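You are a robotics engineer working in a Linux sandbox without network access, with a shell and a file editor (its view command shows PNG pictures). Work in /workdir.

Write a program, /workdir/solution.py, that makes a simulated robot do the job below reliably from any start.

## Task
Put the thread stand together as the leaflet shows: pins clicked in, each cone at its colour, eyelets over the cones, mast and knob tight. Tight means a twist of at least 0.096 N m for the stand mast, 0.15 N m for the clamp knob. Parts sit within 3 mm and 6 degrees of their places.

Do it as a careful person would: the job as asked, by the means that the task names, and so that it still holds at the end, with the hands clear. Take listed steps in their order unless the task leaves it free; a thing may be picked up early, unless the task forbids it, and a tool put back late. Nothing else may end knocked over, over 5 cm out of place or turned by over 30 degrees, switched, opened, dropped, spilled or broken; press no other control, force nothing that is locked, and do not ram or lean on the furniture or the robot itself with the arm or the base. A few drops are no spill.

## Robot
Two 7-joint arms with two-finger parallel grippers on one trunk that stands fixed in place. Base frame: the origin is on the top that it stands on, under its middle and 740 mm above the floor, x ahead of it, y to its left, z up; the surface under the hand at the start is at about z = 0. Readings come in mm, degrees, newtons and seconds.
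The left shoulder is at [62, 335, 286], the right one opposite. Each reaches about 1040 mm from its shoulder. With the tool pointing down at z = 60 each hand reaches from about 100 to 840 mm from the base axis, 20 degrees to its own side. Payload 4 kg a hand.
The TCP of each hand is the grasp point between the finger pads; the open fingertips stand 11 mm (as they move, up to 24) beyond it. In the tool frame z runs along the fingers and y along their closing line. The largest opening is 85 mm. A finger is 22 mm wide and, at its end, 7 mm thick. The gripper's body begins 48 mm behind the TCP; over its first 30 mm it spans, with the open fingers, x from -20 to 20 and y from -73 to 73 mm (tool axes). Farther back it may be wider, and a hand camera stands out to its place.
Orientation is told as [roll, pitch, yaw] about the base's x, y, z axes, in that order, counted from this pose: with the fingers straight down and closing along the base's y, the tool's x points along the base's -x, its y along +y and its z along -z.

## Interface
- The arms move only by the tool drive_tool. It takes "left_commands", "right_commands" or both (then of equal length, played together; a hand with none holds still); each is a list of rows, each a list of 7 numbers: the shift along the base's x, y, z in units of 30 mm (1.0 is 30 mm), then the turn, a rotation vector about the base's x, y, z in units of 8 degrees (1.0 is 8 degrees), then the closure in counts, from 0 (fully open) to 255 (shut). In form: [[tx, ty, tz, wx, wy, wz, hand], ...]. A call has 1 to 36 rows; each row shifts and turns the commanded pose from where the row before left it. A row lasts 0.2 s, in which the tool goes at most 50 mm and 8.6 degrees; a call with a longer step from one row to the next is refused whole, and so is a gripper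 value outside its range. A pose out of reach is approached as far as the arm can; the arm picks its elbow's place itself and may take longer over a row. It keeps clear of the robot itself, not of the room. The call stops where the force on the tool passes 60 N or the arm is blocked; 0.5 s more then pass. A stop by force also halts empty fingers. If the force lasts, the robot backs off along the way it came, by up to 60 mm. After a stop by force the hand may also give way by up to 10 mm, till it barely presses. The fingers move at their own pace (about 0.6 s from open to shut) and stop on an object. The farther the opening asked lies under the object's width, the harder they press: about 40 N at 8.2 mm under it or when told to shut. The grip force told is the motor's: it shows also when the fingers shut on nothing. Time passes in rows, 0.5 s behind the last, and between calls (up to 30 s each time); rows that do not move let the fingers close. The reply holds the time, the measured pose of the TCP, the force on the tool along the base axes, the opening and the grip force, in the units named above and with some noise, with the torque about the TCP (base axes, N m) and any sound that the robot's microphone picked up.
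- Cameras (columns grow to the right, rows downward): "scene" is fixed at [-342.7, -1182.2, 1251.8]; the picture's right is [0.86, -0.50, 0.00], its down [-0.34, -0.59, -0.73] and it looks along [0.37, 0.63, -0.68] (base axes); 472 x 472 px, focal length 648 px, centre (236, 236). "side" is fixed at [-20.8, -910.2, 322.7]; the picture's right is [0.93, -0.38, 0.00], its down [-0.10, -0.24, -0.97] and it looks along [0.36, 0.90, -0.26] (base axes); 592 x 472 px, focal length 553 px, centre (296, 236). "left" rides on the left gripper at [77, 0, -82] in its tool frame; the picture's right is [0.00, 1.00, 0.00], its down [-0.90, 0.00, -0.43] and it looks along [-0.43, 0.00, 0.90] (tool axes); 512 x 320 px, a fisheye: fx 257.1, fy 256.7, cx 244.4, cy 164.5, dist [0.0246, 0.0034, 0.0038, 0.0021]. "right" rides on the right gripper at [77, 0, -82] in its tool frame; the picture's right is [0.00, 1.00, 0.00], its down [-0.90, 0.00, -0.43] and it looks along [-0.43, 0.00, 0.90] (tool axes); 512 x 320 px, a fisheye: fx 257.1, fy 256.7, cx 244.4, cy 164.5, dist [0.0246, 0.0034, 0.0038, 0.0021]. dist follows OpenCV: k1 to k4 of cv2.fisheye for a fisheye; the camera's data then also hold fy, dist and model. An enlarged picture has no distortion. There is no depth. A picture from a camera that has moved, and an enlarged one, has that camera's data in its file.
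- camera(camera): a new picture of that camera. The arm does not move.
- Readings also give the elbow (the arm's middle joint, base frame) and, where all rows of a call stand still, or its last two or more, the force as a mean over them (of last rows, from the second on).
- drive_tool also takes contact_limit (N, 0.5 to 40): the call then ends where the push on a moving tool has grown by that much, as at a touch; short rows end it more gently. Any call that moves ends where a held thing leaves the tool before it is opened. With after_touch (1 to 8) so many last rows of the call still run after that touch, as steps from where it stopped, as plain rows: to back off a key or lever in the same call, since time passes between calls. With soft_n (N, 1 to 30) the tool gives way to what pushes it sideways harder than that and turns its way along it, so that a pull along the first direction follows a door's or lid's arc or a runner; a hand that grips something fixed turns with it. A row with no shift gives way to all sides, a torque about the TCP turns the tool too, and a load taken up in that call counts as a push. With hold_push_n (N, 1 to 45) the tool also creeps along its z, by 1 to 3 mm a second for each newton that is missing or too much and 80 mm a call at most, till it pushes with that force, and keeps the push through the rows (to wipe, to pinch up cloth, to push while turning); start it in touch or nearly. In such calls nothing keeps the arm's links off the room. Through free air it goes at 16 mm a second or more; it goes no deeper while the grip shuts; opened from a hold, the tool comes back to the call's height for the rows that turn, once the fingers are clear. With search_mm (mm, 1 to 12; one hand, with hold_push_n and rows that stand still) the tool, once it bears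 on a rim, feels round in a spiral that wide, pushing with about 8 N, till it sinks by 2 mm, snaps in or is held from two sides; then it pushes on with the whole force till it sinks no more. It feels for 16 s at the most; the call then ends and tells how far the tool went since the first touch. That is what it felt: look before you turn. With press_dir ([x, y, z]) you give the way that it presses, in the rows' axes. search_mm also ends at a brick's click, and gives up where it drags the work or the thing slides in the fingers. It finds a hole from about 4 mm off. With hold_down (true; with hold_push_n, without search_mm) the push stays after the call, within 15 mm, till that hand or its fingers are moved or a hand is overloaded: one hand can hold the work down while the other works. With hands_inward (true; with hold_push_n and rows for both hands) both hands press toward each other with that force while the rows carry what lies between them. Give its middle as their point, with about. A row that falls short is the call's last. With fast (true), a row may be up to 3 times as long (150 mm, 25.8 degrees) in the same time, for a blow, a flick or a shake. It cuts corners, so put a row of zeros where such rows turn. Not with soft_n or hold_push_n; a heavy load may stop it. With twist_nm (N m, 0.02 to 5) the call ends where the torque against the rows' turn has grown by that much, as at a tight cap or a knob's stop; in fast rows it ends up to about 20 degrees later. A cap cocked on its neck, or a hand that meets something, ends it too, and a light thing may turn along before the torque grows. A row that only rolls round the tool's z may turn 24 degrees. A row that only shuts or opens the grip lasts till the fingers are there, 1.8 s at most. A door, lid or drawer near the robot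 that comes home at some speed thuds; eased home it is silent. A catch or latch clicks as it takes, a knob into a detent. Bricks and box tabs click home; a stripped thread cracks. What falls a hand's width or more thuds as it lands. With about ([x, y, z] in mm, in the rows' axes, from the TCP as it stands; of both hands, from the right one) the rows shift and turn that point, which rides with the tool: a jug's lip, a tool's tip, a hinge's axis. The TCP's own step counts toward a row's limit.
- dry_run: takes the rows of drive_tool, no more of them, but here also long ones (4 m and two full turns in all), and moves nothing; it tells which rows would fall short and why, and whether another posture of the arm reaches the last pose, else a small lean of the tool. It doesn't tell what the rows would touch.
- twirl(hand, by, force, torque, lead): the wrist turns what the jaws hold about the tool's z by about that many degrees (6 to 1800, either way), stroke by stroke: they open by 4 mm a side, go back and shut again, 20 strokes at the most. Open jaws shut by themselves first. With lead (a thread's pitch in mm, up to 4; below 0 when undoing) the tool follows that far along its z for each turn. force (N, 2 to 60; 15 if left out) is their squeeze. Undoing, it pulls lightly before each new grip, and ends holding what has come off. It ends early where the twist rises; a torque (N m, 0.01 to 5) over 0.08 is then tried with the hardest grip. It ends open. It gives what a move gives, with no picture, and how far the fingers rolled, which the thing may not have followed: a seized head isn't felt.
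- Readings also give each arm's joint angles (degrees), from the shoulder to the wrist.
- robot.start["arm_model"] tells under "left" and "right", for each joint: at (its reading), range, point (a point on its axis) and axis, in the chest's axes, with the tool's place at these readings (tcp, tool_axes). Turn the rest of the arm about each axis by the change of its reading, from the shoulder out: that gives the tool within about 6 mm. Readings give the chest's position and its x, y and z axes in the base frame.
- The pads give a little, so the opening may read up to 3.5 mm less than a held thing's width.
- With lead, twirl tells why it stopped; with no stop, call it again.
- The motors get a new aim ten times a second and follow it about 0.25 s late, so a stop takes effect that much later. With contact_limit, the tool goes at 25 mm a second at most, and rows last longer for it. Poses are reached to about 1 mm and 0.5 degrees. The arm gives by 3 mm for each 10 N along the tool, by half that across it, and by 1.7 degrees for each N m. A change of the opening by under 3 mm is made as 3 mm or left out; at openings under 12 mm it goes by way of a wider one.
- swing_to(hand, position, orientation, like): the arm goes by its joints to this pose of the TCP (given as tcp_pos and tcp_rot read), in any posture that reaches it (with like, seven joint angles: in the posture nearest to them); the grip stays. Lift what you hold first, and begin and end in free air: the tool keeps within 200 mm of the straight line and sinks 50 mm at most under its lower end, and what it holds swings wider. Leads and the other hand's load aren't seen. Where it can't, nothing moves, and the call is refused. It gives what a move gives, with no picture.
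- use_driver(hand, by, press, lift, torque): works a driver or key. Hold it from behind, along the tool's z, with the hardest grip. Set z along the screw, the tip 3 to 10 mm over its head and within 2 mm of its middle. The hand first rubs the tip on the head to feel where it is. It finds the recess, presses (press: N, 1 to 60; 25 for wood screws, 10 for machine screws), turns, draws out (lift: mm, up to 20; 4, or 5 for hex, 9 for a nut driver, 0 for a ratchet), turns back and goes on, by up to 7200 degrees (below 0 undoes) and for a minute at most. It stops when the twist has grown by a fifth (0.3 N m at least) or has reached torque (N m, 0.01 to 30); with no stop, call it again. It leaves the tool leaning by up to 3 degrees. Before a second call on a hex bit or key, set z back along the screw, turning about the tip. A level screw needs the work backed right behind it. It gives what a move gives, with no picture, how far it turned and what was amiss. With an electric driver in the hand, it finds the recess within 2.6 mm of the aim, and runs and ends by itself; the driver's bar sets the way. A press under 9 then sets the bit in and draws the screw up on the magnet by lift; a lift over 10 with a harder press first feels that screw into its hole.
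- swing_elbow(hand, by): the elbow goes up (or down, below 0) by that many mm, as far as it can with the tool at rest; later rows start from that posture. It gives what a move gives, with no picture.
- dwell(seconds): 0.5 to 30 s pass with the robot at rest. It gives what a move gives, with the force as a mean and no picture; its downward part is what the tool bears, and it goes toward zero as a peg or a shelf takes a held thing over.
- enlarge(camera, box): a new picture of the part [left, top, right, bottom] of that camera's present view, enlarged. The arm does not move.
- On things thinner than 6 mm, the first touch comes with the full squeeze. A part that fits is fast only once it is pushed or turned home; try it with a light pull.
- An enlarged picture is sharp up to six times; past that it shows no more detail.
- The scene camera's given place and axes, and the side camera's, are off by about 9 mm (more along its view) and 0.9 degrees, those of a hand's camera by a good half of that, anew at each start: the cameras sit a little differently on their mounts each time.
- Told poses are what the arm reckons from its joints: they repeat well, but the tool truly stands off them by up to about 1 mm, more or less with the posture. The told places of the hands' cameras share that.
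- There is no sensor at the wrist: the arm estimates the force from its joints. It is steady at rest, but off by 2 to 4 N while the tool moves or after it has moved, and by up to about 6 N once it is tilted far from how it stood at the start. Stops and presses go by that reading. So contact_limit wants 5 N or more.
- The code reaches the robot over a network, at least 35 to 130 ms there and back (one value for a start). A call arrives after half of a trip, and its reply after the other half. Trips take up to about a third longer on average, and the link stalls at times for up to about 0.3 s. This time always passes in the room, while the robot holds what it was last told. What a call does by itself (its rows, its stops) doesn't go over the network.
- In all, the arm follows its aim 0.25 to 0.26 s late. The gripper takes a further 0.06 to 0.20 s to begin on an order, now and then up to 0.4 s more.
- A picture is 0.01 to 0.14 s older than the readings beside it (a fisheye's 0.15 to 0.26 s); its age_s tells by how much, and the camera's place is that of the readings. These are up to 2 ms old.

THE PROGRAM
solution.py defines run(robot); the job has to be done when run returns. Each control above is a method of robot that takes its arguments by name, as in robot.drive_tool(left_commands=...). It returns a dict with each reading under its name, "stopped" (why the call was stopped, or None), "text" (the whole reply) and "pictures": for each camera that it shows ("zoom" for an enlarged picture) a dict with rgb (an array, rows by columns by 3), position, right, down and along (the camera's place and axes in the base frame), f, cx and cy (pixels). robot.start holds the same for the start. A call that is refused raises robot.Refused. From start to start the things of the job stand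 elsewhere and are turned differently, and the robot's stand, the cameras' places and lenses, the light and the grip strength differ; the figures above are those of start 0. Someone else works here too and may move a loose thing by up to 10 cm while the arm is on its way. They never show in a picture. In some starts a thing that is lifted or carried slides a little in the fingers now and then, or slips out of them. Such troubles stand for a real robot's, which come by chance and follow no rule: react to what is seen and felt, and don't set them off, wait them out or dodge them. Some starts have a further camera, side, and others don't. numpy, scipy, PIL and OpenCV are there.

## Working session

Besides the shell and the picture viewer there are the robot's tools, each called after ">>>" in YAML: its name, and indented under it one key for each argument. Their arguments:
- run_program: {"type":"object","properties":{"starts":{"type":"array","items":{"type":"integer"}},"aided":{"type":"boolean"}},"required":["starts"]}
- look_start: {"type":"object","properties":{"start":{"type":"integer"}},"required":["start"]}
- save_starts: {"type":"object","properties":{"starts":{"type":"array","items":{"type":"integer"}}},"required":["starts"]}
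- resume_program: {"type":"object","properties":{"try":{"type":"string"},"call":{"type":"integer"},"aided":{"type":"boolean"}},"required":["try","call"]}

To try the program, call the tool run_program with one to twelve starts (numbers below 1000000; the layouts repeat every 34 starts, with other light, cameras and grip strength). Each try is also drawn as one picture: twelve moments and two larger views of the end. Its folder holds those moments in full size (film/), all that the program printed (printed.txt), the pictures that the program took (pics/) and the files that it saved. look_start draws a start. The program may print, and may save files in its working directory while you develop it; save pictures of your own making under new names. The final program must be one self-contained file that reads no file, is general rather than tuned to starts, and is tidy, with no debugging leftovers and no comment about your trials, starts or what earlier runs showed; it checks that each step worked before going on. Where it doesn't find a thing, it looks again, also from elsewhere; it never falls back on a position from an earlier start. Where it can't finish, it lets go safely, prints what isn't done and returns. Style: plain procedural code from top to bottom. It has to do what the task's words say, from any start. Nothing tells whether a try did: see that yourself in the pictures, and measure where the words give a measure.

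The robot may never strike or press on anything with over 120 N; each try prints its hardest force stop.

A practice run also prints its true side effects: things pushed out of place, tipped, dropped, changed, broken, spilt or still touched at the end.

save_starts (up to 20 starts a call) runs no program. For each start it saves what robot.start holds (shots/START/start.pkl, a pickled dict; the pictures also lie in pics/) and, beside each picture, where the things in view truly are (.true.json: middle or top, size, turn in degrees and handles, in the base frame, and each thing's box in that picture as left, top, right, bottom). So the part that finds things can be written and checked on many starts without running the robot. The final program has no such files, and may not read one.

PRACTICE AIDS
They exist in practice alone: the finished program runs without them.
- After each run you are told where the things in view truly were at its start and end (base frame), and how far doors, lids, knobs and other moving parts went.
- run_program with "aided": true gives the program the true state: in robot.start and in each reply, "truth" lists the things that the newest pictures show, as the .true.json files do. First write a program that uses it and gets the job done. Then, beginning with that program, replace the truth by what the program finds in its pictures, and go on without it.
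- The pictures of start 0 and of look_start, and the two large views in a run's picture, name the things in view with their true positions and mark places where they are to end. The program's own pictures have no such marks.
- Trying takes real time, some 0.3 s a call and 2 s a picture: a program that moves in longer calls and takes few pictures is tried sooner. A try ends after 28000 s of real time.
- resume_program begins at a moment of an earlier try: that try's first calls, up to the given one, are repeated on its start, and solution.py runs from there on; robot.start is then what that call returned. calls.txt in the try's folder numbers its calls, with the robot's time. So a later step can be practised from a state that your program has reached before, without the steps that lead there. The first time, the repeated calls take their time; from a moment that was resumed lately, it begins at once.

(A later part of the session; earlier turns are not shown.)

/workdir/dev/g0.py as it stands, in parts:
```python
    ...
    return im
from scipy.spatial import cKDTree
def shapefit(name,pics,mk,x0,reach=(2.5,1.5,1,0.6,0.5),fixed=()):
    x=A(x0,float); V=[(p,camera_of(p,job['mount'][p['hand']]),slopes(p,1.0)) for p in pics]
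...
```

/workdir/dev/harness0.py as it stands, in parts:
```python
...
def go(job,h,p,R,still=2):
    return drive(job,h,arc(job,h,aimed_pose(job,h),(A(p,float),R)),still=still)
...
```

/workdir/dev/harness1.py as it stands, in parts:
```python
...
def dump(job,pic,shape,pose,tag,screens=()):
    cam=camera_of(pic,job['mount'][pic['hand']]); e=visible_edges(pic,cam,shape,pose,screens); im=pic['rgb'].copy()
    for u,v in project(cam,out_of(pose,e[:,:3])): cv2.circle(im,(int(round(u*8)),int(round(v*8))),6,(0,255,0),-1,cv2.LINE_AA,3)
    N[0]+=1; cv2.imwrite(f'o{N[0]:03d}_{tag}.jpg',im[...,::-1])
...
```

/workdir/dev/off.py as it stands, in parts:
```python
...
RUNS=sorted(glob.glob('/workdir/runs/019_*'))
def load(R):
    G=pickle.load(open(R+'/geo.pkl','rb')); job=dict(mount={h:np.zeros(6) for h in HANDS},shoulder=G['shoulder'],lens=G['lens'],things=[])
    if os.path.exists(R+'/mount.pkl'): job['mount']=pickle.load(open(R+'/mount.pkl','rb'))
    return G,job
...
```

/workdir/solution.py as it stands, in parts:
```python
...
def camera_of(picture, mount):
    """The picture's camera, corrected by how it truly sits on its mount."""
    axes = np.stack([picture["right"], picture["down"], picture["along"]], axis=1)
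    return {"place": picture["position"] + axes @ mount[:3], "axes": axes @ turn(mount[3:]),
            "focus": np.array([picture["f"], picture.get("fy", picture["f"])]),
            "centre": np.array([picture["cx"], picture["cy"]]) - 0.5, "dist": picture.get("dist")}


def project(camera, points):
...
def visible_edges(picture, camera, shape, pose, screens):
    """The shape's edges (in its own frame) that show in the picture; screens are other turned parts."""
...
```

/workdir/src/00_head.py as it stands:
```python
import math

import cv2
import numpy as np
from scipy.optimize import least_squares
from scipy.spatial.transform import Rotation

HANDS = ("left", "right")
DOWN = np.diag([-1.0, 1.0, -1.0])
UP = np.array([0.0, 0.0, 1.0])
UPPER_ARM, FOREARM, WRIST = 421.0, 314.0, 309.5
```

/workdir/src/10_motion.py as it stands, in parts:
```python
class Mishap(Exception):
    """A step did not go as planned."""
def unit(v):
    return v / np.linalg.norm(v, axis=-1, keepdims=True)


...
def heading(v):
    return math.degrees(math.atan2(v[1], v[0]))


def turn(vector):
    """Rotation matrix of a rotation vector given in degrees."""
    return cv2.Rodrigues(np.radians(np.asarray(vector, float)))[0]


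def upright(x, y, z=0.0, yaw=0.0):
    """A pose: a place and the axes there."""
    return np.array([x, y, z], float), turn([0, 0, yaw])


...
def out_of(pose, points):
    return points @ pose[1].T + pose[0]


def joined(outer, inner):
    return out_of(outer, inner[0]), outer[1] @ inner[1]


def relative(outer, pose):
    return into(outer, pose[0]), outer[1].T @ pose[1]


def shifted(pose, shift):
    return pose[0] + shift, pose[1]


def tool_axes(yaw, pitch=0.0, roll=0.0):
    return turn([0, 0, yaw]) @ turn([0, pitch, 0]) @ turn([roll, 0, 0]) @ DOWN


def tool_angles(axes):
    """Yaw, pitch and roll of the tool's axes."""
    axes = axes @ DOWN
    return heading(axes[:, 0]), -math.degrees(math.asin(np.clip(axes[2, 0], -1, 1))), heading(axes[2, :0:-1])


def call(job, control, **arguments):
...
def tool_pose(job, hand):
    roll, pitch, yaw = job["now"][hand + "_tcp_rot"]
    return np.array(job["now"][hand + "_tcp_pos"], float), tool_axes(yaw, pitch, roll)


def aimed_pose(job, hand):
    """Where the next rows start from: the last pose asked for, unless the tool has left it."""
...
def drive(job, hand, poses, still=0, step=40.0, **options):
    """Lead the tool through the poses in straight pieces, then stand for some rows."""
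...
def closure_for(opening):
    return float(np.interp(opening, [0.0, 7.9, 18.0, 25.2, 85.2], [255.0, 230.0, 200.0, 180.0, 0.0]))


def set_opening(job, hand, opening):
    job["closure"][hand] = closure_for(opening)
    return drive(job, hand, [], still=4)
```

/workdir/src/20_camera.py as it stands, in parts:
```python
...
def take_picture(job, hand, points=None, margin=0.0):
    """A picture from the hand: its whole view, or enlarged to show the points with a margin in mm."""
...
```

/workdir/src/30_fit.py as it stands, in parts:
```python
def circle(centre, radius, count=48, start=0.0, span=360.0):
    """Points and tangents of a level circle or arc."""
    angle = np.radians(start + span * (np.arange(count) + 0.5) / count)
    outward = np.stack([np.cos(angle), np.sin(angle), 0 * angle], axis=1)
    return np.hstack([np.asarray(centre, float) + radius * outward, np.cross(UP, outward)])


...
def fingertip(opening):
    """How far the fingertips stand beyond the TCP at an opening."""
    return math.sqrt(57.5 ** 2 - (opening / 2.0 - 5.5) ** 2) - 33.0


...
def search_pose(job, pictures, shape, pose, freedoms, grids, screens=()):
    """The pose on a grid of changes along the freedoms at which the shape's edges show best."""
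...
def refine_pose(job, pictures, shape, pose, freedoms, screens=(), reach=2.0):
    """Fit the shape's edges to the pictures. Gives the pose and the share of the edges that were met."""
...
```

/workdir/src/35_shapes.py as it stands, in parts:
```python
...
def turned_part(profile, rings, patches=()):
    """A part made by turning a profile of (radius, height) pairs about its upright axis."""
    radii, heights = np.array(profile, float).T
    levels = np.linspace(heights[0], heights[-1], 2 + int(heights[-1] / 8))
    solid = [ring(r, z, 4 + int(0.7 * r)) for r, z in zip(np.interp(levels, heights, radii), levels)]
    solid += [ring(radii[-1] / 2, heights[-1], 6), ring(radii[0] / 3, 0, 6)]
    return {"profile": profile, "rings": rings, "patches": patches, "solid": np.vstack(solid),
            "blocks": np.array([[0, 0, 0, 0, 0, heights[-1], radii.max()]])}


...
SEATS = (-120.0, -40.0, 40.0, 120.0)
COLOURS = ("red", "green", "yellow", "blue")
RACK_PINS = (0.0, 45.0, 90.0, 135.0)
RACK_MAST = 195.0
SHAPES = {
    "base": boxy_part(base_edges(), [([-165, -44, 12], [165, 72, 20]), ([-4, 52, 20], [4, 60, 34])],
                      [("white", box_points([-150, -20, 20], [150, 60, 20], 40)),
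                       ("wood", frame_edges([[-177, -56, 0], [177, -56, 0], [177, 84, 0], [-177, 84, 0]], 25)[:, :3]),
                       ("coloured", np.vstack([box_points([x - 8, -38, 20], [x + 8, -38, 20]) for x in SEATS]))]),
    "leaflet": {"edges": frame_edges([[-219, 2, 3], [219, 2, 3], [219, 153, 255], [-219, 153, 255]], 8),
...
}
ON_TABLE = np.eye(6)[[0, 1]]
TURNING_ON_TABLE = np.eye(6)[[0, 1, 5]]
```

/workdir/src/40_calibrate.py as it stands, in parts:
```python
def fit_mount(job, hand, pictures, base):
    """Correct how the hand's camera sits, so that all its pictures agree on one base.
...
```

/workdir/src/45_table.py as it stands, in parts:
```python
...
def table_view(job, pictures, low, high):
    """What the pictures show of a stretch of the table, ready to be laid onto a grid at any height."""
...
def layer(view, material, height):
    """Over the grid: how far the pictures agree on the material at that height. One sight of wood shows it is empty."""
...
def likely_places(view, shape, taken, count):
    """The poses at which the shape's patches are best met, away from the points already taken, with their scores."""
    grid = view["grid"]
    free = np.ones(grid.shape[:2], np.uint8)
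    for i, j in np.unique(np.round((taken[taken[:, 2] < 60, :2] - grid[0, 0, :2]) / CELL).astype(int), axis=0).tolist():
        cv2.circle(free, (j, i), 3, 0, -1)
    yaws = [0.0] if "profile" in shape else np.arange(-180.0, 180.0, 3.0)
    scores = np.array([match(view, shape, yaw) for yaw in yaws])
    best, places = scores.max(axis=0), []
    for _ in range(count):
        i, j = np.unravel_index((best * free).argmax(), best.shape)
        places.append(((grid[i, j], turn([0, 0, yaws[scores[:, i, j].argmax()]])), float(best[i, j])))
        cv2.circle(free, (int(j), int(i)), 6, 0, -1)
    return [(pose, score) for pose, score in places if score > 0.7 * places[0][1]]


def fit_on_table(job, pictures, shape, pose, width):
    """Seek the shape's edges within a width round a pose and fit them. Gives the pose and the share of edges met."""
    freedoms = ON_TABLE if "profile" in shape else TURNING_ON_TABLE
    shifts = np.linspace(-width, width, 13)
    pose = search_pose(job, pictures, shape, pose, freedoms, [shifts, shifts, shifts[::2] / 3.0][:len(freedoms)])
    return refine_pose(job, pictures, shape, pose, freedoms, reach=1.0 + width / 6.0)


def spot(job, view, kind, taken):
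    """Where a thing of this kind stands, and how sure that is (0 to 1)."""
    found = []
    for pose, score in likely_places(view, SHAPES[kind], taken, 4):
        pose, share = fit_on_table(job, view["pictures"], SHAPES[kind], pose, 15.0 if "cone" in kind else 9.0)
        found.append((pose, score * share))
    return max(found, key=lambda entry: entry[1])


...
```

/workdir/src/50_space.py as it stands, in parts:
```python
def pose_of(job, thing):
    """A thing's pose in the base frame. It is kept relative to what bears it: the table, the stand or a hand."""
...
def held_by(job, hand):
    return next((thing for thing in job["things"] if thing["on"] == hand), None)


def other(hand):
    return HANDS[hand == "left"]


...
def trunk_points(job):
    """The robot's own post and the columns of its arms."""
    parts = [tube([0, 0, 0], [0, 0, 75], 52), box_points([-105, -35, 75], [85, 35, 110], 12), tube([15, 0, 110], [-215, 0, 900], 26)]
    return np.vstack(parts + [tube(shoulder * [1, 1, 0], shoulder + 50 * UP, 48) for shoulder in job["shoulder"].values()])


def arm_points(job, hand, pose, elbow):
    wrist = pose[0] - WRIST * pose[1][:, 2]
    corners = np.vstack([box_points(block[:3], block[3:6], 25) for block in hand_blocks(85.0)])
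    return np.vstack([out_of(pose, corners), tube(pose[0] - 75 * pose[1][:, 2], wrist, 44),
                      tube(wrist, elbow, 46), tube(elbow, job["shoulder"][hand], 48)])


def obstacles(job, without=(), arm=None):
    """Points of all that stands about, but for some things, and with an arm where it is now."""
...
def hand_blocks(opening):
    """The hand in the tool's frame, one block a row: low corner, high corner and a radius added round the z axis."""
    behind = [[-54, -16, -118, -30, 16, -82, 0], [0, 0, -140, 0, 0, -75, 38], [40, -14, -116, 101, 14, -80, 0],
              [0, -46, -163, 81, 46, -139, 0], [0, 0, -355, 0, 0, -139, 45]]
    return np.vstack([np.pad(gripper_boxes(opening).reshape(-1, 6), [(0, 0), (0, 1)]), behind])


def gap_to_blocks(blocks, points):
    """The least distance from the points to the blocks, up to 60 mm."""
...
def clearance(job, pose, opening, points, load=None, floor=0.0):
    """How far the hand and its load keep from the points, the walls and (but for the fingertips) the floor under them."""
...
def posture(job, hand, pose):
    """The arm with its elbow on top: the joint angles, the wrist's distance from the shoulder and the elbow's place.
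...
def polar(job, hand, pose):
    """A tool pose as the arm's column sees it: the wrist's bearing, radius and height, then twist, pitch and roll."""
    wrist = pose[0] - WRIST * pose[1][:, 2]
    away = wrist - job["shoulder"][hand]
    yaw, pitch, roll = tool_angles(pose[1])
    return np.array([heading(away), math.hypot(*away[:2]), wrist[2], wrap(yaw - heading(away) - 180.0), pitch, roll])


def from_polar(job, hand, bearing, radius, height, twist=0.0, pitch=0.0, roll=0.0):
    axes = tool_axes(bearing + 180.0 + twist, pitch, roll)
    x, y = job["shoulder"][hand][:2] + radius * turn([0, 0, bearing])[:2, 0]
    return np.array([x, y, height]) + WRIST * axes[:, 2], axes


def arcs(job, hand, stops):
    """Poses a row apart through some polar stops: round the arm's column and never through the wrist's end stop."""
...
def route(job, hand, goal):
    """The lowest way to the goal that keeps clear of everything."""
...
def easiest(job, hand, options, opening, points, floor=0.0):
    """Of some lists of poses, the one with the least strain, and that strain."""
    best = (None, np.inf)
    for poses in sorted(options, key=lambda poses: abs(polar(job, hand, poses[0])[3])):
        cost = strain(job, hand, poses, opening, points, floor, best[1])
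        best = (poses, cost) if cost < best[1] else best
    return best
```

```bash
cd /workdir
cat > src/55_moves.py <<'E'


def lead(job, hand, poses, **options):
    """Drive and check that it went through. Tells whether it ended early at a touch, where one was allowed."""
    reply = drive(job, hand, poses, **options)
    check_hold(job, hand)
    if reply["stopped"] and "contact_limit" not in options:
        raise Mishap(f"the {hand} hand was stopped: {reply['stopped']}")
    miss = relative(poses[-1], tool_pose(job, hand))
    if not reply["stopped"] and "contact_limit" not in options and max(np.linalg.norm(miss[0]), 100 * np.linalg.norm(miss[1] - np.eye(3))) > 6.0:
        raise Mishap(f"the {hand} hand fell short")
    return bool(reply["stopped"])


def nudge(job, hand, shift, **options):
    return lead(job, hand, [shifted(aimed_pose(job, hand), shift)], **options)


def travel(job, hand, goal):
    lead(job, hand, route(job, hand, goal), still=1)


def check_hold(job, hand):
    thing = held_by(job, hand)
    if thing is None:
        return
    grip = grip_of(thing)
    if job["now"][hand + "_opening"] < grip["width"] - 4.0 or job["now"][hand + "_gripper_force"] < 2.0:
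        thing.update(pose=pose_of(job, thing), on=None)
        raise Mishap(f"the {thing['kind']} slipped out of the {hand} hand")


def mirror(job, hand):
    """Signs that turn the left arm's joint angles into this arm's."""
    sign = -np.sign(job["robot"].start["arm_model"][hand]["axis"][0][2])
    return np.array([sign, 1, sign, 1, sign, 1, sign])


def ease_arm(job, hand):
    """Bring an elbow that has wandered aside back on top, high above the table."""
    if abs(job["now"][hand + "_joint angles"][2]) > 28.0 and not held_by(job, hand):
        bearing = np.clip(polar(job, hand, aimed_pose(job, hand))[0], -20.0, 20.0)
        pose = from_polar(job, hand, bearing, 340.0, 740.0)
        travel(job, hand, pose)
        joints = posture(job, hand, pose)[0] * mirror(job, hand)
        call(job, "swing_to", hand=hand, position=pose[0].tolist(), orientation=list(tool_angles(pose[1])[::-1]), like=joints.tolist())
        job["aim"][hand] = None


def make_room(job, hand, poses):
    """Park the other hand where it is well clear of this arm at these poses."""
    idle = other(hand)
    busy = cKDTree(np.vstack([arm_points(job, hand, pose, posture(job, hand, pose)[2]) for pose in poses]))
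    now = arm_points(job, idle, tool_pose(job, idle), np.array(job["now"][idle + "_elbow"]))
    outward = np.sign(job["shoulder"][idle][1])
    parks = [from_polar(job, idle, outward * bearing, 290.0, 780.0) for bearing in (10.0, 35.0, 60.0, 85.0, 0.0)]
    parks = [pose for pose in parks if clearance(job, pose, 85.0, obstacles(job)) > 25.0]
    gaps = [min(busy.query(arm_points(job, idle, pose, posture(job, idle, pose)[2]))[0].min(), 140.0) for pose in parks]
    if parks and (tool_pose(job, idle)[0][2] < 400.0 or outward * polar(job, idle, tool_pose(job, idle))[0] < -2.0
                  or busy.query(now)[0].min() < max(gaps) - 10.0):
        travel(job, idle, parks[int(np.argmax(gaps))])
E
cat > src/60_search.py <<'E'


def screens_for(job, thing):
    """The turned parts near a thing that may hide some of it."""
    place = pose_of(job, thing)[0]
    return [(SHAPES[near["kind"]], pose_of(job, near)) for near in job["things"]
            if near is not thing and near["on"] and "profile" in SHAPES[near["kind"]]
            and np.linalg.norm((pose_of(job, near)[0] - place)[:2]) < 250.0]


def raise_hands(job):
    """Lift both hands, untwist the wrists and bring each in front of its own column."""
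    for hand in HANDS:
        place, axes = tool_pose(job, hand)
        drive(job, hand, [(np.r_[place[:2], max(place[2], 430.0)], axes)])
    for hand in HANDS:
        place, axes = aimed_pose(job, hand)
        roll = (job["now"][hand + "_joint angles"] * mirror(job, hand))[6]
        drive(job, hand, [(place, turn([0, 0, roll * k / 4]) @ axes) for k in (1, 2, 3)])
        drive(job, hand, arcs(job, hand, [polar(job, hand, aimed_pose(job, hand)), np.array([0.0, 300.0, 780.0, 0, 0, 0])]))


def overview(job, variant):
    """Pictures of the whole table from high above; each variant is taken from other places."""
    swing, twist = ((0.0, 0.0), (-14.0, 65.0), (-28.0, -65.0))[variant % 3]
    pictures = []
    for hand in HANDS:
        ease_arm(job, hand)
        outward = np.sign(job["shoulder"][hand][1])
        poses = [from_polar(job, hand, outward * (bearing + swing), radius, 735.0, twist, pitch if variant % 3 == 0 else 0.0)
                 for bearing, radius, pitch in ((0, 300, 0), (0, 435, 20), (-28, 462, 20), (-55, 352, 0))]
        if variant % 3:
            poses = [from_polar(job, hand, outward * 25.0, 290.0, 700.0, twist)] + poses
        make_room(job, hand, poses)
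        for pose in poses:
            if clearance(job, pose, 85.0, obstacles(job)) > 20.0:
                travel(job, hand, pose)
                pictures.append(take_picture(job, hand))
    return pictures


def take_stock(job, view, things, least=0.55):
    """Seek the things in a view of the table. Those that are found stand on the table from then on."""
    for thing in things:
        thing["on"] = None
    for thing in things:
        pose, sure = spot(job, view, thing["kind"], obstacles(job))
        if sure > least * SHAPES[thing["kind"]].get("plainness", 1.0):
            thing.update(pose=pose, on="table")


def table_walls(view):
    """The far edges of the table, beyond which there may be walls, as outward normals and distances."""
    wood = cv2.morphologyEx((layer(view, "wood", 0) > 0.7).astype(np.uint8), cv2.MORPH_OPEN, np.ones((7, 7), np.uint8))
    _, labels, sizes, _ = cv2.connectedComponentsWithStats(wood)
    top = view["grid"][labels == 1 + sizes[1:, cv2.CC_STAT_AREA].argmax()]
    slant = cv2.minAreaRect(top[:, :2].astype(np.float32))[2]
    walls = [(normal, (top @ normal).max()) for normal in (turn([0, 0, slant + 90 * k])[:, 0] for k in range(4))]
    return [(normal, level + 10.0) for normal, level in walls if level > 300.0 and normal[0] > -0.5]


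def calibrate(job, hand):
    """Look at the base from many sides, near and far, to learn how this hand's camera sits."""
    base, pictures = job["base"], []
    middle, along = out_of(base["pose"], np.array([0, 14, 20.0])), base["pose"][1][:, 0]
    bearing = heading(middle - job["shoulder"][hand])
    views = [(middle + offset * along, tool_axes(bearing + 180.0 + twist, pitch), distance) for offset, twist, distance, pitch in (
        (0, 0, 300, 0), (70, -80, 260, 0), (-70, -80, 160, 0), (0, 0, 150, 0), (0, 0, 200, -22), (70, 80, 160, 0), (-70, 80, 260, 0), (0, 0, 280, 15))]
    views = [(aim, (aim - distance * axes[:, 2], axes)) for aim, axes, distance in views]
    views = [(aim, pose) for aim, pose in views if posture(job, hand, pose) and clearance(job, pose, 85.0, obstacles(job)) > 30.0]
    if len(views) < 3:
        raise Mishap(f"the {hand} hand cannot get a good look at the base")
    make_room(job, hand, [pose for _, pose in views])
    for aim, pose in views:
        travel(job, hand, pose)
        pictures.append(take_picture(job, hand, aim + np.outer([-60, 60], along), 70))
    pose = base["pose"]
    for count in (1, 3, len(pictures)):
        pose, miss = fit_mount(job, hand, pictures[:count], pose)
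    if miss > 1.5:
        raise Mishap(f"the {hand} camera's pictures of the base do not agree")
    base["pose"] = pose


def survey(job, variant):
    """Calibrate both cameras and find everything on the table."""
    pictures = overview(job, variant)
    fixtures = [thing for thing in job["things"] if thing["kind"] in ("base", "leaflet", "rack")]
    view = table_view(job, pictures, *TABLE_REACH)
    job["walls"] = table_walls(view)
    take_stock(job, view, fixtures, 0.1)
    if job["base"]["on"] is None:
        raise Mishap("the base is not to be seen")
    for hand in HANDS[::-1]:
        calibrate(job, hand)
    view = table_view(job, pictures, *TABLE_REACH)
    job["walls"] = table_walls(view)
    take_stock(job, view, [thing for thing in job["things"] if thing["kind"] not in ("pin", "mast")])
    if any(thing["on"] is None for thing in fixtures):
        raise Mishap("the base, the rack or the leaflet is not to be seen")
    racked = [thing for thing in job["things"] if thing["kind"] in ("pin", "mast")]
    for thing, x in zip(racked, (*RACK_PINS, RACK_MAST)):
        thing.update(pose=joined(fixtures[2]["pose"], upright(x, 0, 6)), on="rack")


def look_round(job, hand, point):
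    """Pictures of the table round a point, from three sides."""
    pictures, bearing = [], heading(point - job["shoulder"][hand])
    for twist, side in ((-70.0, 1), (0.0, 0), (70.0, -1)):
        aim = point * [1, 1, 0] + 50.0 * side * turn([0, 0, bearing])[:, 1]
        options = [[(aim - distance * axes[:, 2], axes)] for distance in (240.0, 320.0) for pitch in (0.0, -20.0, 20.0)
                   for axes in [turn([0, 0, bearing]) @ turn([0, -pitch, 0]) @ tool_axes(180.0 + twist)]]
        poses, _ = easiest(job, hand, options, 85.0, obstacles(job))
        if poses:
            make_room(job, hand, poses)
            travel(job, hand, poses[0])
            pictures.append(take_picture(job, hand))
    return pictures


def find_again(job, thing):
    """Seek a thing that is not where it was: round its last place first, then all over the table from new places."""
    if thing["pose"] is not None:
        place = thing["pose"][0]
        hand = min(HANDS, key=lambda hand: np.linalg.norm(tool_pose(job, hand)[0] - place))
        set_opening(job, hand, 85.0)
        pictures = look_round(job, hand, place)
        reach = 360.0 if thing["kind"] in ("base", "bar") else 220.0
        if pictures:
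            take_stock(job, table_view(job, pictures, place - reach, place + reach), [thing])
    for variant in (1, 2, 0):
        if thing["on"] is None:
            for hand in HANDS:
                set_opening(job, hand, 85.0)
            lost = [lost for lost in job["things"] if lost["on"] is None and lost["kind"] not in ("pin", "mast")]
            take_stock(job, table_view(job, overview(job, variant), *TABLE_REACH), lost)
    if thing["on"] is None:
        raise Mishap(f"the {thing['kind']} is not to be found")


def look_at(job, hand, thing, width, least):
    """Fit a standing thing in an enlarged picture. It counts as lost if too little of it is there."""
    shape, pose = SHAPES[thing["kind"]], pose_of(job, thing)
    picture = take_picture(job, hand, out_of(pose, shape["solid"]), width + 4.0)
    pose, share = fit_on_table(job, [picture], shape, pose, width, screens_for(job, thing))
    if share < least:
        thing["on"] = None
        raise Mishap(f"the {thing['kind']} is not where it was")
    thing["pose"] = pose
    return picture


def find_ring(job, hand, centre, radius, width):
    """The middle of a level ring-shaped edge near a point, or None."""
    picture = take_picture(job, hand, centre, radius + width + 8.0)
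    pose, share = fit_on_table(job, [picture], {"edges": circle([0, 0, 0], radius, 40), "round": True}, upright(*centre), width)
    return pose[0] if share > 0.6 else None


TABLE_REACH = ((-200.0, -720.0), (940.0, 720.0))
E
python3 - <<'E'
p='/workdir/src/45_table.py'; s=open(p).read()
a=s.index('def fit_on_table('); b=s.index('def spot(')
s=s[:a]+'''def fit_on_table(job, pictures, shape, pose, width, screens=()):
    """Seek the shape's edges within a width round a pose and fit them. Gives the pose and the share of edges met."""
    freedoms = ON_TABLE if "round" in shape else TURNING_ON_TABLE
    shifts = np.linspace(-width, width, 21 if "round" in shape else 13)
    pose = search_pose(job, pictures, shape, pose, freedoms, [shifts, shifts, shifts[::2] / 3.0][:len(freedoms)], screens)
    return refine_pose(job, pictures, shape, pose, freedoms, screens, 0.3 + width / 5.0)


'''+s[b:]
s=s.replace('yaws = [0.0] if "profile" in shape','yaws = [0.0] if "round" in shape')
open(p,'w').write(s)
p='/workdir/src/35_shapes.py'; s=open(p).read()
s=s.replace('return {"profile": profile, "rings"','return {"round": True, "profile": profile, "rings"')
s=s.replace('''ON_TABLE = np.eye(6)[[0, 1]]''','''for plain in ("leaflet", "rack", "bar", "base"):
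    SHAPES[plain]["plainness"] = 0.7
ON_TABLE = np.eye(6)[[0, 1]]''',1)
open(p,'w').write(s)
p='/workdir/src/00_head.py'; s=open(p).read()
s=s.replace('from scipy.spatial.transform','from scipy.spatial import cKDTree\nfrom scipy.spatial.transform')
open(p,'w').write(s)
E
cat > src/70_handle.py <<'E'


def grip_of(thing):
    return GRIPS[thing["kind"].split()[-1]]


def grasp_pose(thing, pose, yaw, pitch):
    """The tool's pose for taking a thing that stands at a pose. A leaning tool meets it nearer its fingertips' low corner."""
    grip, axes = grip_of(thing), tool_axes(yaw, pitch)
    over, lean = grip["contact"] - grip["lowest"], math.radians(abs(pitch))
    inward = min(11.0, over / max(2.0 * math.sin(lean), 1e-6))
    contact = [-np.sign(pitch) * (11.0 - inward), 0.0, fingertip(grip["width"]) - (over - inward * math.sin(lean)) / math.cos(lean)]
    return out_of(pose, np.array([0.0, grip["aside"], grip["contact"]])) - axes @ contact, axes


def pick_options(thing, pitch):
    """Ways to take a thing: for each the tool's pose in the grip, just above it and drawn back."""
    pose = thing["pose"]
    yaws = np.arange(0.0, 360.0, 15.0) if "round" in SHAPES[thing["kind"]] else heading(pose[1][:, 1]) + np.array([0.0, 180.0])
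    grasps = [grasp_pose(thing, pose, yaw, pitch) for yaw in yaws]
    return [[grasp, shifted(grasp, 32.0 * UP), shifted(grasp, 32.0 * UP - 35.0 * grasp[1][:, 2]),
             shifted(grasp, 32.0 * UP - 70.0 * grasp[1][:, 2])] for grasp in grasps]


def holding_pose(target, grip):
    """The tool's pose that brings a thing, held at the grip's pose in the tool's frame, to the target."""
    axes = target[1] @ grip[1].T
    return target[0] - axes @ grip[0], axes


def place_options(job, thing, grip, seat):
    """Ways to seat a held thing: for each the tool's pose as it lets go, as the thing enters, and above the whole stand."""
    target = joined(job["base"]["pose"], upright(*seat))
    entry = grip_of(thing)["entry"]
    above = max(entry, *(part["pose"][0][2] + SHAPES[part["kind"]]["blocks"][:, 5].max() for part in seated(job) + [job["base"]]))
    pin = SHAPES["pin"]["solid"] + [0, 0, 5.0 - seat[2]] if entry == PIN_TOP else np.zeros((0, 3))
    short = next(short for short in np.arange(0.0, 80.0) if gap_to_blocks(hand_blocks(85.0), out_of(grip, pin - short * UP)) > 3.0)
    yaws = np.arange(0.0, 360.0, 15.0) if "round" in SHAPES[thing["kind"]] else [0.0]
    poses = [holding_pose((target[0], turn([0, 0, yaw]) @ target[1]), grip) for yaw in yaws]
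    return [[shifted(pose, rise * UP) for rise in (short, entry - seat[2] + 5.0, above - seat[2] + 30.0)] for pose in poses]


def seated(job, seat=None):
    return [thing for thing in job["things"] if thing["on"] == "stand"
            and (seat is None or np.linalg.norm(thing["pose"][0][:2] - seat[:2]) < 5.0)]


def plan_place(job, hand, thing, grip, seat):
    points = obstacles(job, [thing, job["base"]] + seated(job, seat))
    return easiest(job, hand, place_options(job, thing, grip, seat), grip_of(thing)["width"] + 12.0, points, 20.0)


def plan(job, thing, seat):
    """The hand and the poses with which a thing is best taken and brought to its seat, and the strain of that."""
    best, grip = (np.inf, None, None, None), grip_of(thing)
    points = obstacles(job, [thing])
    for pitch in sorted(np.arange(-grip["lean"], grip["lean"] + 1.0, 5.0), key=abs):
        for hand in HANDS:
            cost = 10.0 * (pitch != 0) + 1.2 * abs(pitch)
            options = pick_options(thing, pitch)
            for group in [options] if "round" in SHAPES[thing["kind"]] else [[option] for option in options]:
                picking, more = easiest(job, hand, group, grip["open"], points) if cost < best[0] else (None, np.inf)
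                if cost + more < best[0]:
                    placing, last = plan_place(job, hand, thing, relative(picking[0], thing["pose"]), seat)
                    best = min(best, (cost + more + last, hand, picking, placing), key=lambda entry: entry[0])
    return best


def pick(job, hand, thing, poses):
    """Take a thing and lift it clear."""
    grip, was = grip_of(thing), thing["pose"]
    yaw, pitch, _ = tool_angles(poses[0][1])
    job["closure"][hand] = closure_for(grip["open"])
    travel(job, hand, poses[-1])
    for width, rises in ((9.0, (32.0, 0.0)), (2.5, (0.0,))):
        look_at(job, hand, thing, width, 0.45)
        turned = 0.0 if "round" in SHAPES[thing["kind"]] else heading((was[1].T @ thing["pose"][1])[:, 0])
        grasp = grasp_pose(thing, thing["pose"], yaw + turned, pitch)
        if lead(job, hand, [shifted(grasp, rise * UP) for rise in rises], step=5.0, still=1, contact_limit=8.0):
            lead(job, hand, poses[1:])
            thing["on"] = None
            raise Mishap(f"the fingers met something on their way to the {thing['kind']}")
    place, axes = relative(tool_pose(job, hand), thing["pose"])
    reply = set_opening(job, hand, grip["shut"])
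    if abs(reply[hand + "_opening"] - grip["width"]) > 3.5 or reply[hand + "_gripper_force"] < 3.0:
        set_opening(job, hand, grip["open"])
        lead(job, hand, poses[1:])
        thing["on"] = None
        raise Mishap(f"the fingers did not close on the {thing['kind']}")
    thing.update(on=hand, pose=(place * [1, 0, 1], axes))
    lead(job, hand, [shifted(grasp, 32.0 * UP)], step=6.0)
    lead(job, hand, [shifted(poses[-1], grasp[0] - poses[0][0])], step=20.0)


def bring_over(job, hand, thing, seat):
    """Carry the held thing over its seat, measure the seat and set the thing just above it. Gives the pose for letting go."""
    grip, shape = grip_of(thing), SHAPES[thing["kind"]]
    poses, _ = plan_place(job, hand, thing, thing["pose"], seat)
    if poses is None:
        raise Mishap(f"the {thing['kind']} cannot be brought to its seat as it is held")
    was = job["base"]["pose"]
    travel(job, hand, poses[-1])
    look_at(job, hand, job["base"], 9.0, 0.4)
    poses = [joined(job["base"]["pose"], relative(was, pose)) for pose in poses]
    entry = out_of(job["base"]["pose"], np.r_[seat[:2], grip["entry"]])
    if grip["ring"]:
        toward = unit(poses[1][1][:, 0] * [1, 1, 0])
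        extent = (shape["solid"] @ joined(poses[1], thing["pose"])[1].T @ toward).max()
        beside = -(extent + 11.0) * toward + 5.0 * UP
        lead(job, hand, [shifted(poses[2], beside), shifted(poses[1], beside)], still=1)
        found = find_ring(job, hand, entry, grip["ring"], 4.0)
        poses = [shifted(pose, 0.0 if found is None else found - entry) for pose in poses]
    lead(job, hand, [poses[1]], step=15.0, still=1)
    return poses[0]


def foot_height(job, thing):
    return pose_of(job, thing)[0][2]


def thread_on(job, hand, thing, depth):
    """Lower the held thing till it has entered by a depth, feeling round if it stops on a rim."""
    entered = grip_of(thing)["entry"] - depth
    for _ in range(3):
        nudge(job, hand, (entered - 1.5 - foot_height(job, thing)) * UP, step=1.5, contact_limit=6.0)
        if foot_height(job, thing) < entered:
            return
        drive(job, hand, [], still=4, hold_push_n=6.0, search_mm=4.0, press_dir=[0, 0, -1])
        check_hold(job, hand)
    if foot_height(job, thing) > entered:
        raise Mishap(f"the {thing['kind']} does not go on")


def let_go(job, hand, thing, seat):
    """Open the fingers round a seated thing and draw them up clear of it."""
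    thing.update(on="stand", pose=upright(*seat))
    set_opening(job, hand, grip_of(thing)["width"] + 14.0)
    top = max(grip_of(thing)["entry"], seat[2] + SHAPES[thing["kind"]]["blocks"][:, 5].max())
    nudge(job, hand, (top + 50.0 - tool_pose(job, hand)[0][2]) * UP, step=15.0, still=1)


PIN_TOP = 105.0
GRIPS = {kind: dict(zip(("lowest", "contact", "aside", "width", "open", "shut", "lean", "entry", "ring"), values)) for kind, values in {
    "pin": (63.5, 82.0, 0.0, 8.0, 28.0, 0.0, 15, 20.0, 4.5),
    "pad": (1.5, 6.5, 0.0, 47.0, 74.0, 47.0, 40, PIN_TOP, 3.0),
    "insert": (6.0, 12.0, 0.0, 34.0, 54.0, 0.0, 40, PIN_TOP, 3.0),
    "cone": (75.7, 81.0, 0.0, 42.8, 64.0, 0.0, 40, PIN_TOP, None),
    "mast": (157.6, 180.0, 0.0, 16.0, 36.0, 0.0, 0, 34.0, 3.0),
    "bar": (1.5, 6.0, -24.3, 14.0, 36.0, 0.0, 30, 242.0, 2.1),
    "knob": (3.5, 10.0, 0.0, 25.6, 48.0, 0.0, 0, 242.0, 2.1)}.items()}
E
cat > src/80_steps.py <<'E'


def fetch(job, kind, seat):
    """Take the handiest free part of a kind and set it just above its seat. Gives the hand, the part and the pose to let go."""
    if job["base"]["on"] is None:
        find_again(job, job["base"])
    parts = [thing for thing in job["things"] if thing["kind"] == kind and thing["on"] != "stand"]
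    thing = next((thing for thing in parts if thing["on"] in HANDS), None)
    if thing is None:
        for lost in parts:
            if lost["on"] is None and (lost["pose"] is not None or all(part["on"] is None for part in parts)):
                find_again(job, lost)
        plans = [(*plan(job, thing, seat), thing) for thing in parts if thing["on"]]
        cost, hand, picking, placing, thing = min(plans, key=lambda entry: entry[0])
        if hand is None:
            raise Mishap(f"no hand can take the {kind} to its seat")
        ease_arm(job, hand)
        make_room(job, hand, picking + placing)
        pick(job, hand, thing, picking)
    hand = thing["on"]
    return hand, thing, bring_over(job, hand, thing, seat)


def click_pin(job, seat):
    hand, pin, _ = fetch(job, "pin", seat)
    thread_on(job, hand, pin, 6.0)
    for _ in range(8):
        nudge(job, hand, -7.0 * UP, step=1.0, contact_limit=20.0)
        if "snap" in job["now"]["text"]:
            break
    else:
        raise Mishap("the pin does not click in")
    let_go(job, hand, pin, seat)


def stack_part(job, kind, seat):
    hand, thing, release = fetch(job, kind, seat)
    thread_on(job, hand, thing, 8.0)
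    nudge(job, hand, (release[0][2] - tool_pose(job, hand)[0][2]) * UP, step=5.0, contact_limit=8.0)
    if tool_pose(job, hand)[0][2] > release[0][2] + 6.0:
        raise Mishap(f"the {kind} does not go down")
    let_go(job, hand, thing, seat)


def screw_tight(job, hand, lead_mm, torque):
    """Turn what the hand holds till it is tight. The fingers end open."""
    for _ in range(6):
        reply = call(job, "twirl", hand=hand, by=900, force=20, torque=torque, lead=lead_mm)
        job["aim"][hand], job["closure"][hand] = None, closure_for(reply[hand + "_opening"])
        if reply["stopped"]:
            return "torque" in reply["stopped"]
    return False


def screw_mast(job, seat):
    hand, mast, _ = fetch(job, "mast", seat)
    thread_on(job, hand, mast, 5.0)
    nudge(job, hand, -8.0 * UP, step=1.0, contact_limit=6.0)
    mast.update(on="stand", pose=upright(*seat))
    tight = screw_tight(job, hand, 1.25, 0.15)
    let_go(job, hand, mast, seat)
    if not tight:
        raise Mishap("the mast does not get tight")


def lay_bar(job, seat):
    hand, bar, release = fetch(job, "bar", seat)
    thread_on(job, hand, bar, 6.0)
    nudge(job, hand, (release[0][2] - 1.0 - tool_pose(job, hand)[0][2]) * UP, step=2.0, contact_limit=6.0)
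    let_go(job, hand, bar, seat)


def fork_options(base, end):
    """Poses for straddling one end of the guide bar, so that the knob cannot drag it round: at the bar and drawn back."""
    options = []
    for pitch in (-50.0, -45.0, -55.0, -40.0, -60.0):
        axes = base[1] @ tool_axes(90.0 + 90.0 * end, pitch)
        corner = out_of(base, np.array([80.0 * end, 13.25 + end * (FORK / 2.0 - 5.3), 213.0]))
        pose = (corner - axes @ [11.0, 0.0, fingertip(FORK)], axes)
        options.append([pose, shifted(pose, 45.0 * UP - 20.0 * axes[:, 2])])
    return options


def fork_bar(job, hand):
    """With this hand, keep the guide bar from turning with the knob. Gives the pose to draw back to."""
    stand = seated(job, np.array([0.0, 56.0]))
    choices = [(*easiest(job, hand, fork_options(job["base"]["pose"], end), FORK, obstacles(job, stand, other(hand))), end) for end in (-1, 1)]
    poses, _, end = min(choices, key=lambda entry: entry[1])
    if poses is None:
        raise Mishap("the guide bar cannot be held")
    job["closure"][hand], was = closure_for(FORK + 16.0), job["base"]["pose"]
    travel(job, hand, poses[1])
    look_at(job, hand, job["base"], 4.0, 0.3)
    poses = [joined(job["base"]["pose"], relative(was, pose)) for pose in poses]
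    lead(job, hand, poses[::-1], step=5.0, still=1, contact_limit=8.0)
    set_opening(job, hand, FORK)
    return poses[1]


def clamp_bar(job, seat):
    hand, knob, _ = fetch(job, "knob", seat)
    thread_on(job, hand, knob, 4.0)
    nudge(job, hand, -5.0 * UP, step=1.0, contact_limit=6.0)
    back = fork_bar(job, other(hand))
    knob.update(on="stand", pose=upright(*seat))
    tight = screw_tight(job, hand, 1.0, 0.22)
    set_opening(job, other(hand), FORK + 16.0)
    lead(job, other(hand), [back], step=10.0)
    let_go(job, hand, knob, seat)
    if not tight:
        raise Mishap("the knob does not get tight")


def steps():
    """The leaflet's steps in their order: what each is called, what does it and with which arguments."""
    return ([(f"the pin at the {colour} mark", click_pin, [np.array([x, 0, 5.0])]) for colour, x in zip(COLOURS, SEATS)]
            + [(f"the {kind} at the {colour} mark", stack_part, [kind, np.array([x, 0, z])])
               for kind, z in (("pad", 20.0), ("insert", 29.0)) for colour, x in zip(COLOURS, SEATS)]
            + [(f"the {colour} cone", stack_part, [colour + " cone", np.array([x, 0, 29.0])]) for colour, x in zip(COLOURS, SEATS)]
            + [(f"the {name}", action, [np.array([0, 56.0, z])])
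               for name, action, z in (("mast", screw_mast, 20.0), ("guide bar", lay_bar, 220.0), ("knob", clamp_bar, 230.0))])


def new_job(robot):
    start = robot.start
    kinds = ["base", "leaflet", "rack", "bar", *(colour + " cone" for colour in COLOURS), *["pad"] * 4, *["insert"] * 4, "knob", *["pin"] * 4, "mast"]
    things = [{"kind": kind, "on": None, "pose": None} for kind in kinds]
    job = {"robot": robot, "now": start, "things": things, "base": things[0], "walls": [],
           "aim": {hand: None for hand in HANDS}, "closure": {hand: 0.0 for hand in HANDS},
           "mount": {hand: np.zeros(6) for hand in HANDS}, "shoulder": {}, "lens": {}}
    for hand in HANDS:
        points = start["arm_model"][hand]["point"]
        job["shoulder"][hand] = np.array([*points[0][:2], points[1][2]]) + start["chest position"]
        job["lens"][hand] = take_picture(job, hand)
    return job


def attempt(job, name, action, arguments):
    for _ in range(5):
        try:
            action(job, *arguments)
            return True
        except Mishap as mishap:
            print(f"{name}: {mishap}")
    return False


def run(robot):
    job = new_job(robot)
    raise_hands(job)
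    if not any(attempt(job, "the first look", survey, [variant]) for variant in range(3)):
        return
    for name, action, arguments in steps():
        if not attempt(job, name, action, arguments):
            print("not done:", name)
            break
    for hand in HANDS:
        travel(job, hand, from_polar(job, hand, 0.0, 290.0, 780.0))


FORK = 20.0
E
cat > dev/t7.py <<'E'
exec(open('/workdir/dev/off.py').read())
sys.path.insert(0,'/workdir/dev'); from lay import layout
for R in RUNS:
    G,job=load(R); P=[p for p in G['D'] if p['tag']=='survey']
    kinds = ["base", "leaflet", "rack", "bar", *(colour + " cone" for colour in COLOURS), *["pad"] * 4, *["insert"] * 4, "knob", *["pin"] * 4, "mast"]
    job['things']=[dict(kind=k,on=None,pose=None) for k in kinds]; job['base']=job['things'][0]
    if os.path.exists(R+'/things.pkl'): job['things'],job['walls']=pickle.load(open(R+'/things.pkl','rb')); job['base']=job['things'][0]
    else:
        j0=dict(job,mount={h:np.zeros(6) for h in HANDS}); v=table_view(j0,P,*TABLE_REACH); print([(n[:2],round(l)) for n,l in table_walls(v)],[(lambda r:(r[0][0][:2],round(r[1],2)))(spot(j0,v,k,trunk_points(job))) for k in kinds[:3]])
        v=table_view(job,P,*TABLE_REACH); job['walls']=table_walls(v); take_stock(job,v,job['things'][:-5])
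        for t,x in zip(job['things'][-5:],(*RACK_PINS,RACK_MAST)): t.update(pose=joined(job['things'][2]['pose'],upright(x,0,6)),on='rack')
        pickle.dump((job['things'],job['walls']),open(R+'/things.pkl','wb'))
    out=[]; t0=time.time()
    for name,action,args in steps():
        kind=args[0] if len(args)==2 else {'click_pin':'pin','screw_mast':'mast','lay_bar':'bar','clamp_bar':'knob'}[action.__name__]; seat=args[-1]
        plans=[(*plan(job,t,seat),t) for t in job['things'] if t['kind']==kind and t['on'] in('table','rack')]
        if not plans: out.append(kind[:3]+' LOST'); continue
        c,h,pk,pl,t=min(plans,key=lambda e:e[0]); out.append(f"{kind[:3]} {h and h[0]}{c:.0f}"+(f"p{tool_angles(pk[0][1])[1]:.0f}" if h and abs(tool_angles(pk[0][1])[1])>1 else '')); t.update(on='stand',pose=upright(*seat))
    stand=seated(job,np.array([0,56.])); out.append(str([round(easiest(job,h,fork_options(job['base']['pose'],e),FORK,obstacles(job,stand))[1],0) for h in HANDS for e in(-1,1)]))
    print(R[-7:],' '.join(out),round(time.time()-t0))
E
python3 dev/t7.py 2>&1 | sed 's/np.float64//g; s/array//g'
```

```text
[(([0., 1.]), 630), (([-0., -1.]), 698), (([ 1., -0.]), 826)] [(([226.1 ,  -2.76]), 0.53), (([ 568.16, -163.22]), 0.49), (([ 504.54, -215.81]), 0.38)]
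_start0 pin r7 pin r4 pin r4 pin r23 pad l1 pad r2 pad r3 pad l30p5 ins l0 ins l1 ins r1 ins r20 red l0 gre l1 yel l23p-5 blu l1 mas r0 bar r4 kno r0 [(3.0), (5.0), inf, inf] 2
[(([0., 1.]), 726), (([-0., -1.]), 554), (([ 1., -0.]), 766)] [(([274.6 , 132.95]), 0.3), (([487.13, 161.91]), 0.54), (([471.08, -59.97]), 0.32)]
start15 pin r5 pin r3 pin r2 pin r22 pad r4 pad l5 pad l5 pad l5 ins r4 ins l5 ins r6 ins r10 red l5 gre l7 yel l3 blu l0 mas r4 bar l7 kno LOST [(8.0), inf, inf, (13.0)] 3
[(([0., 1.]), 726), (([-0., -1.]), 590), (([ 1., -0.]), 818)] [(([217.15,  40.23]), 0.45), (([573.4 , 100.98]), 0.58), (([ 492.83, -109.79]), 0.41)]
start29 pin r2 pin r2 pin r3 pin r24 pad r1 pad r2 pad l1 pad l5 ins l8 ins l7 ins r8 ins l18 red l4 gre l1 yel l28p-10 blu l5 mas r0 bar r8 kno Noneinf [(12.0), inf, inf, (21.0)] 2
[(([0., 1.]), 546), (([-0., -1.]), 730), (([ 1., -0.]), 810)] [(([ 335.78, -132.38]), 0.42), (([ 538.66, -190.76]), 0.56), (([ 499.09, -300.87]), 0.49)]
start30 pin r4 pin r0 pin r6 pin r26 pad r0 pad l2 pad r4 pad r7 ins l0 ins l0 ins l6 ins r10 red l2 gre l0 yel r1 blu r6 mas r0 bar r9 kno Noneinf [(12.0), inf, inf, (6.0)] 2
[(([0., 1.]), 694), (([-0., -1.]), 634), (([ 1., -0.]), 762)] [(([275.8 ,  69.58]), 0.48), (([499.47, -50.77]), 0.55), (([ 452.7 , -162.41]), 0.48)]
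start35 pin r3 pin r3 pin r3 pin r23 pad l6 pad l10 pad l11 pad l25 ins r1 ins l11 ins r19p-5 ins l54p-30 red l3 gre r9 yel r8 blu l0 mas r1 bar r9 kno r3 [(10.0), inf, inf, (14.0)] 4
[(([0., 1.]), 506), (([-0., -1.]), 478), (([ 1., -0.]), 946)] [(([379.83,  22.82]), 0.46), (([ 457.78, -181.76]), 0.53), (([ 234.97, -142.7 ]), 0.47)]
_start5 pin l3 pin l3 pin l3 pin l22 pad r1 pad r4 pad LOST pad LOST ins l0 ins l1 ins l8 ins r41p15 red r49p25 gre r4 yel l11 blu r27p5 mas l2 bar l4 kno l81 [inf, (9.0), inf, (9.0)] 2
[(([0., 1.]), 646), (([-0., -1.]), 682), (([ 1., -0.]), 810)] [(([290.38,  -2.26]), 0.65), (([555.14, -64.33]), 0.55), (([ 500.34, -200.02]), 0.5)]
start52 pin r3 pin r3 pin r4 pin r23 pad r2 pad r3 pad l5 pad r24 ins l0 ins l1 ins r2 ins l9 red l1 gre l0 yel l1 blu l2 mas r0 bar l5 kno r0 [inf, inf, (5.0), (4.0)] 3
[(([1., 0.]), 822), (([0., 1.]), 650), (([-0., -1.]), 718)] [(([274.64, -16.44]), 0.35), (([570.94, -71.84]), 0.5), (([ 581.17, -261.18]), 0.27)]
_start9 pin r3 pin r3 pin r4 pin r26 pad r3 pad l2 pad r8 pad r26p-5 ins r0 ins l2 ins l2 ins r12 red l1 gre l1 yel l22p-5 blu l0 mas r0 bar l2 kno r0 [(8.0), inf, inf, inf] 2
```

```bash
cd /workdir && cat > dev/harness3.py <<'E'


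import sys,pickle,time,traceback
A=np.array; np.set_printoptions(suppress=True,precision=1,linewidth=200)
_run=run; J={}; N=[0]; CALLS=[0]; MISH=[]; _print=print
def print(*a):
    s=' '.join(str(x) for x in a); MISH.append(s); log('PRINT',s)
def log(*a): _print(f"[{CALLS[0]} {J['job']['now']['t'] if J else 0:.0f}]",*a,file=LOG)
def st(job,h):
    r=job['now']; return f"{h[0]} {A(r[h+'_tcp_pos'])} {A(r[h+'_tcp_rot'])} F{A(r[h+'_force'])} op {r[h+'_opening']}/{r[h+'_gripper_force']} q{[int(x) for x in r[h+'_joint angles']]}"
_call=call
def call(job,control,**k):
    J['job']=job; r=_call(job,control,**k); CALLS[0]+=1
    extra=[l for l in r['text'].split('\n') if l.startswith(('heard','stopped','the ','fingers','strokes')) or 'reach' in l or 'short' in l]
    h=k.get('hand') or ('left' if 'left_commands' in k else 'right')
    if control not in('camera','enlarge') and (extra or 'contact_limit' in k or control!='drive_tool'): log('  ',control[:5],st(job,h),[e[:95] for e in extra])
    if r.get('truth'): J['truth']=r['truth']
    return r
def dump(job,pic,shape,pose,tag,screens=()):
    cam=camera_of(pic,job['mount'][pic['hand']]); e=visible_edges(pic,cam,shape,pose,screens); im=pic['rgb'].copy()
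    for u,v in project(cam,out_of(pose,e[:,:3])): cv2.circle(im,(int(round(u*8)),int(round(v*8))),7,(0,255,0),-1,cv2.LINE_AA,3)
    cv2.imwrite(f'o{CALLS[0]:03d}_{tag}.jpg',im[...,::-1],[1,80])
def kind_of(shape): return next((k for k,s in SHAPES.items() if s is shape),'ring').split()[-1]
def slim(p): return {k:v for k,v in p.items() if k!='slopes'}
_fit=fit_on_table
def fit_on_table(job,pictures,shape,pose,width,screens=()):
    p2,s=_fit(job,pictures,shape,pose,width,screens)
    if len(pictures)==1:
        log('fit',kind_of(shape),p2[0],f'{heading(p2[1][:,0]):.1f} d',p2[0]-pose[0],f'share {s:.2f}'); dump(job,pictures[0],shape,p2,kind_of(shape),screens)
    return p2,s
_spot=spot
def spot(job,view,kind,taken):
    p,s=_spot(job,view,kind,taken); log('spot',kind,p[0][:2],f'{heading(p[1][:,0]):.1f} {s:.2f}'); return p,s
_view=table_view
def table_view(job,pictures,low,high):
    pickle.dump(dict(P=[slim(p) for p in pictures],mount=job['mount'],low=low,high=high,things=job['things'],shoulder=job['shoulder']),open(f'view{CALLS[0]:03d}.pkl','wb')); return _view(job,pictures,low,high)
_mount=fit_mount
def fit_mount(job,hand,pictures,base):
    r=_mount(job,hand,pictures,base); log('mount',hand,len(pictures),job['mount'][hand],r[0][0],f'{r[1]:.2f}'); return r
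TN={'pad':'felt pad','insert':'cone insert','bar':'guide bar','cone':'thread cone','pin':'spool pin','mast':'mast','knob':'knob'}
def true_hold(job,hand,thing,tag):
    if 'truth' not in job['robot'].start: return
    pic=take_picture(job,hand,out_of(pose_of(job,thing),SHAPES[thing['kind']]['solid']),10)
    pickle.dump(dict(pic=slim(pic),mount=job['mount'],kind=thing['kind'],grip=thing['pose'],tag=tag),open(f'held{CALLS[0]:03d}.pkl','wb'))
    P=pose_of(job,thing); dump(job,pic,SHAPES[thing['kind']],P,'held')
    c=out_of(P,A([0,-25.75,5]) if thing['kind']=='bar' else A([0,0,SHAPES[thing['kind']]['blocks'][0,5]/2]))
    T=[t for t in J.get('truth',[]) if TN[thing['kind'].split()[-1]] in t['name']]
    if T:
        t=min(T,key=lambda t:np.linalg.norm(t['centre']-c)); log('TRUE',tag,thing['kind'],'off in tool',(t['centre']-c)@tool_pose(job,hand)[1],'tilt',t['tilt'])
_pick=pick
def pick(job,hand,thing,poses):
    log('PICK',thing['kind'],hand,thing['pose'][0],'yaw,pitch',A(tool_angles(poses[0][1])[:2])); _pick(job,hand,thing,poses); log('  picked',st(job,hand),'grip',thing['pose'][0]); true_hold(job,hand,thing,'lifted')
_bring=bring_over
def bring_over(job,hand,thing,seat):
    r=_bring(job,hand,thing,seat); log('  over',st(job,hand)); true_hold(job,hand,thing,'over'); return r
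_attempt=attempt
def attempt(job,name,action,arguments):
    log('=====',name); pickle.dump({k:v for k,v in job.items() if k not in('robot','now')},open(f'job{CALLS[0]:03d}.pkl','wb')); return _attempt(job,name,action,arguments)
def run(robot):
    global LOG
    LOG=open('log.txt','w',buffering=1); t0=time.time()
    try: (dev_run if 'dev_run' in globals() else _run)(robot)
    except Exception: log(traceback.format_exc()); MISH.append(traceback.format_exc()[-300:])
    _print('; '.join(MISH)[:900],f'real {time.time()-t0:.0f}')
E
cat > build.sh <<'E'
#!/bin/bash
# build.sh [dev extra files...]: without arguments the final program
cd /workdir; cat src/*.py "$@" > solution.py; python3 -m py_compile solution.py && wc -l solution.py
E
chmod +x build.sh; ./build.sh dev/harness3.py
```

```text
1361 solution.py
```

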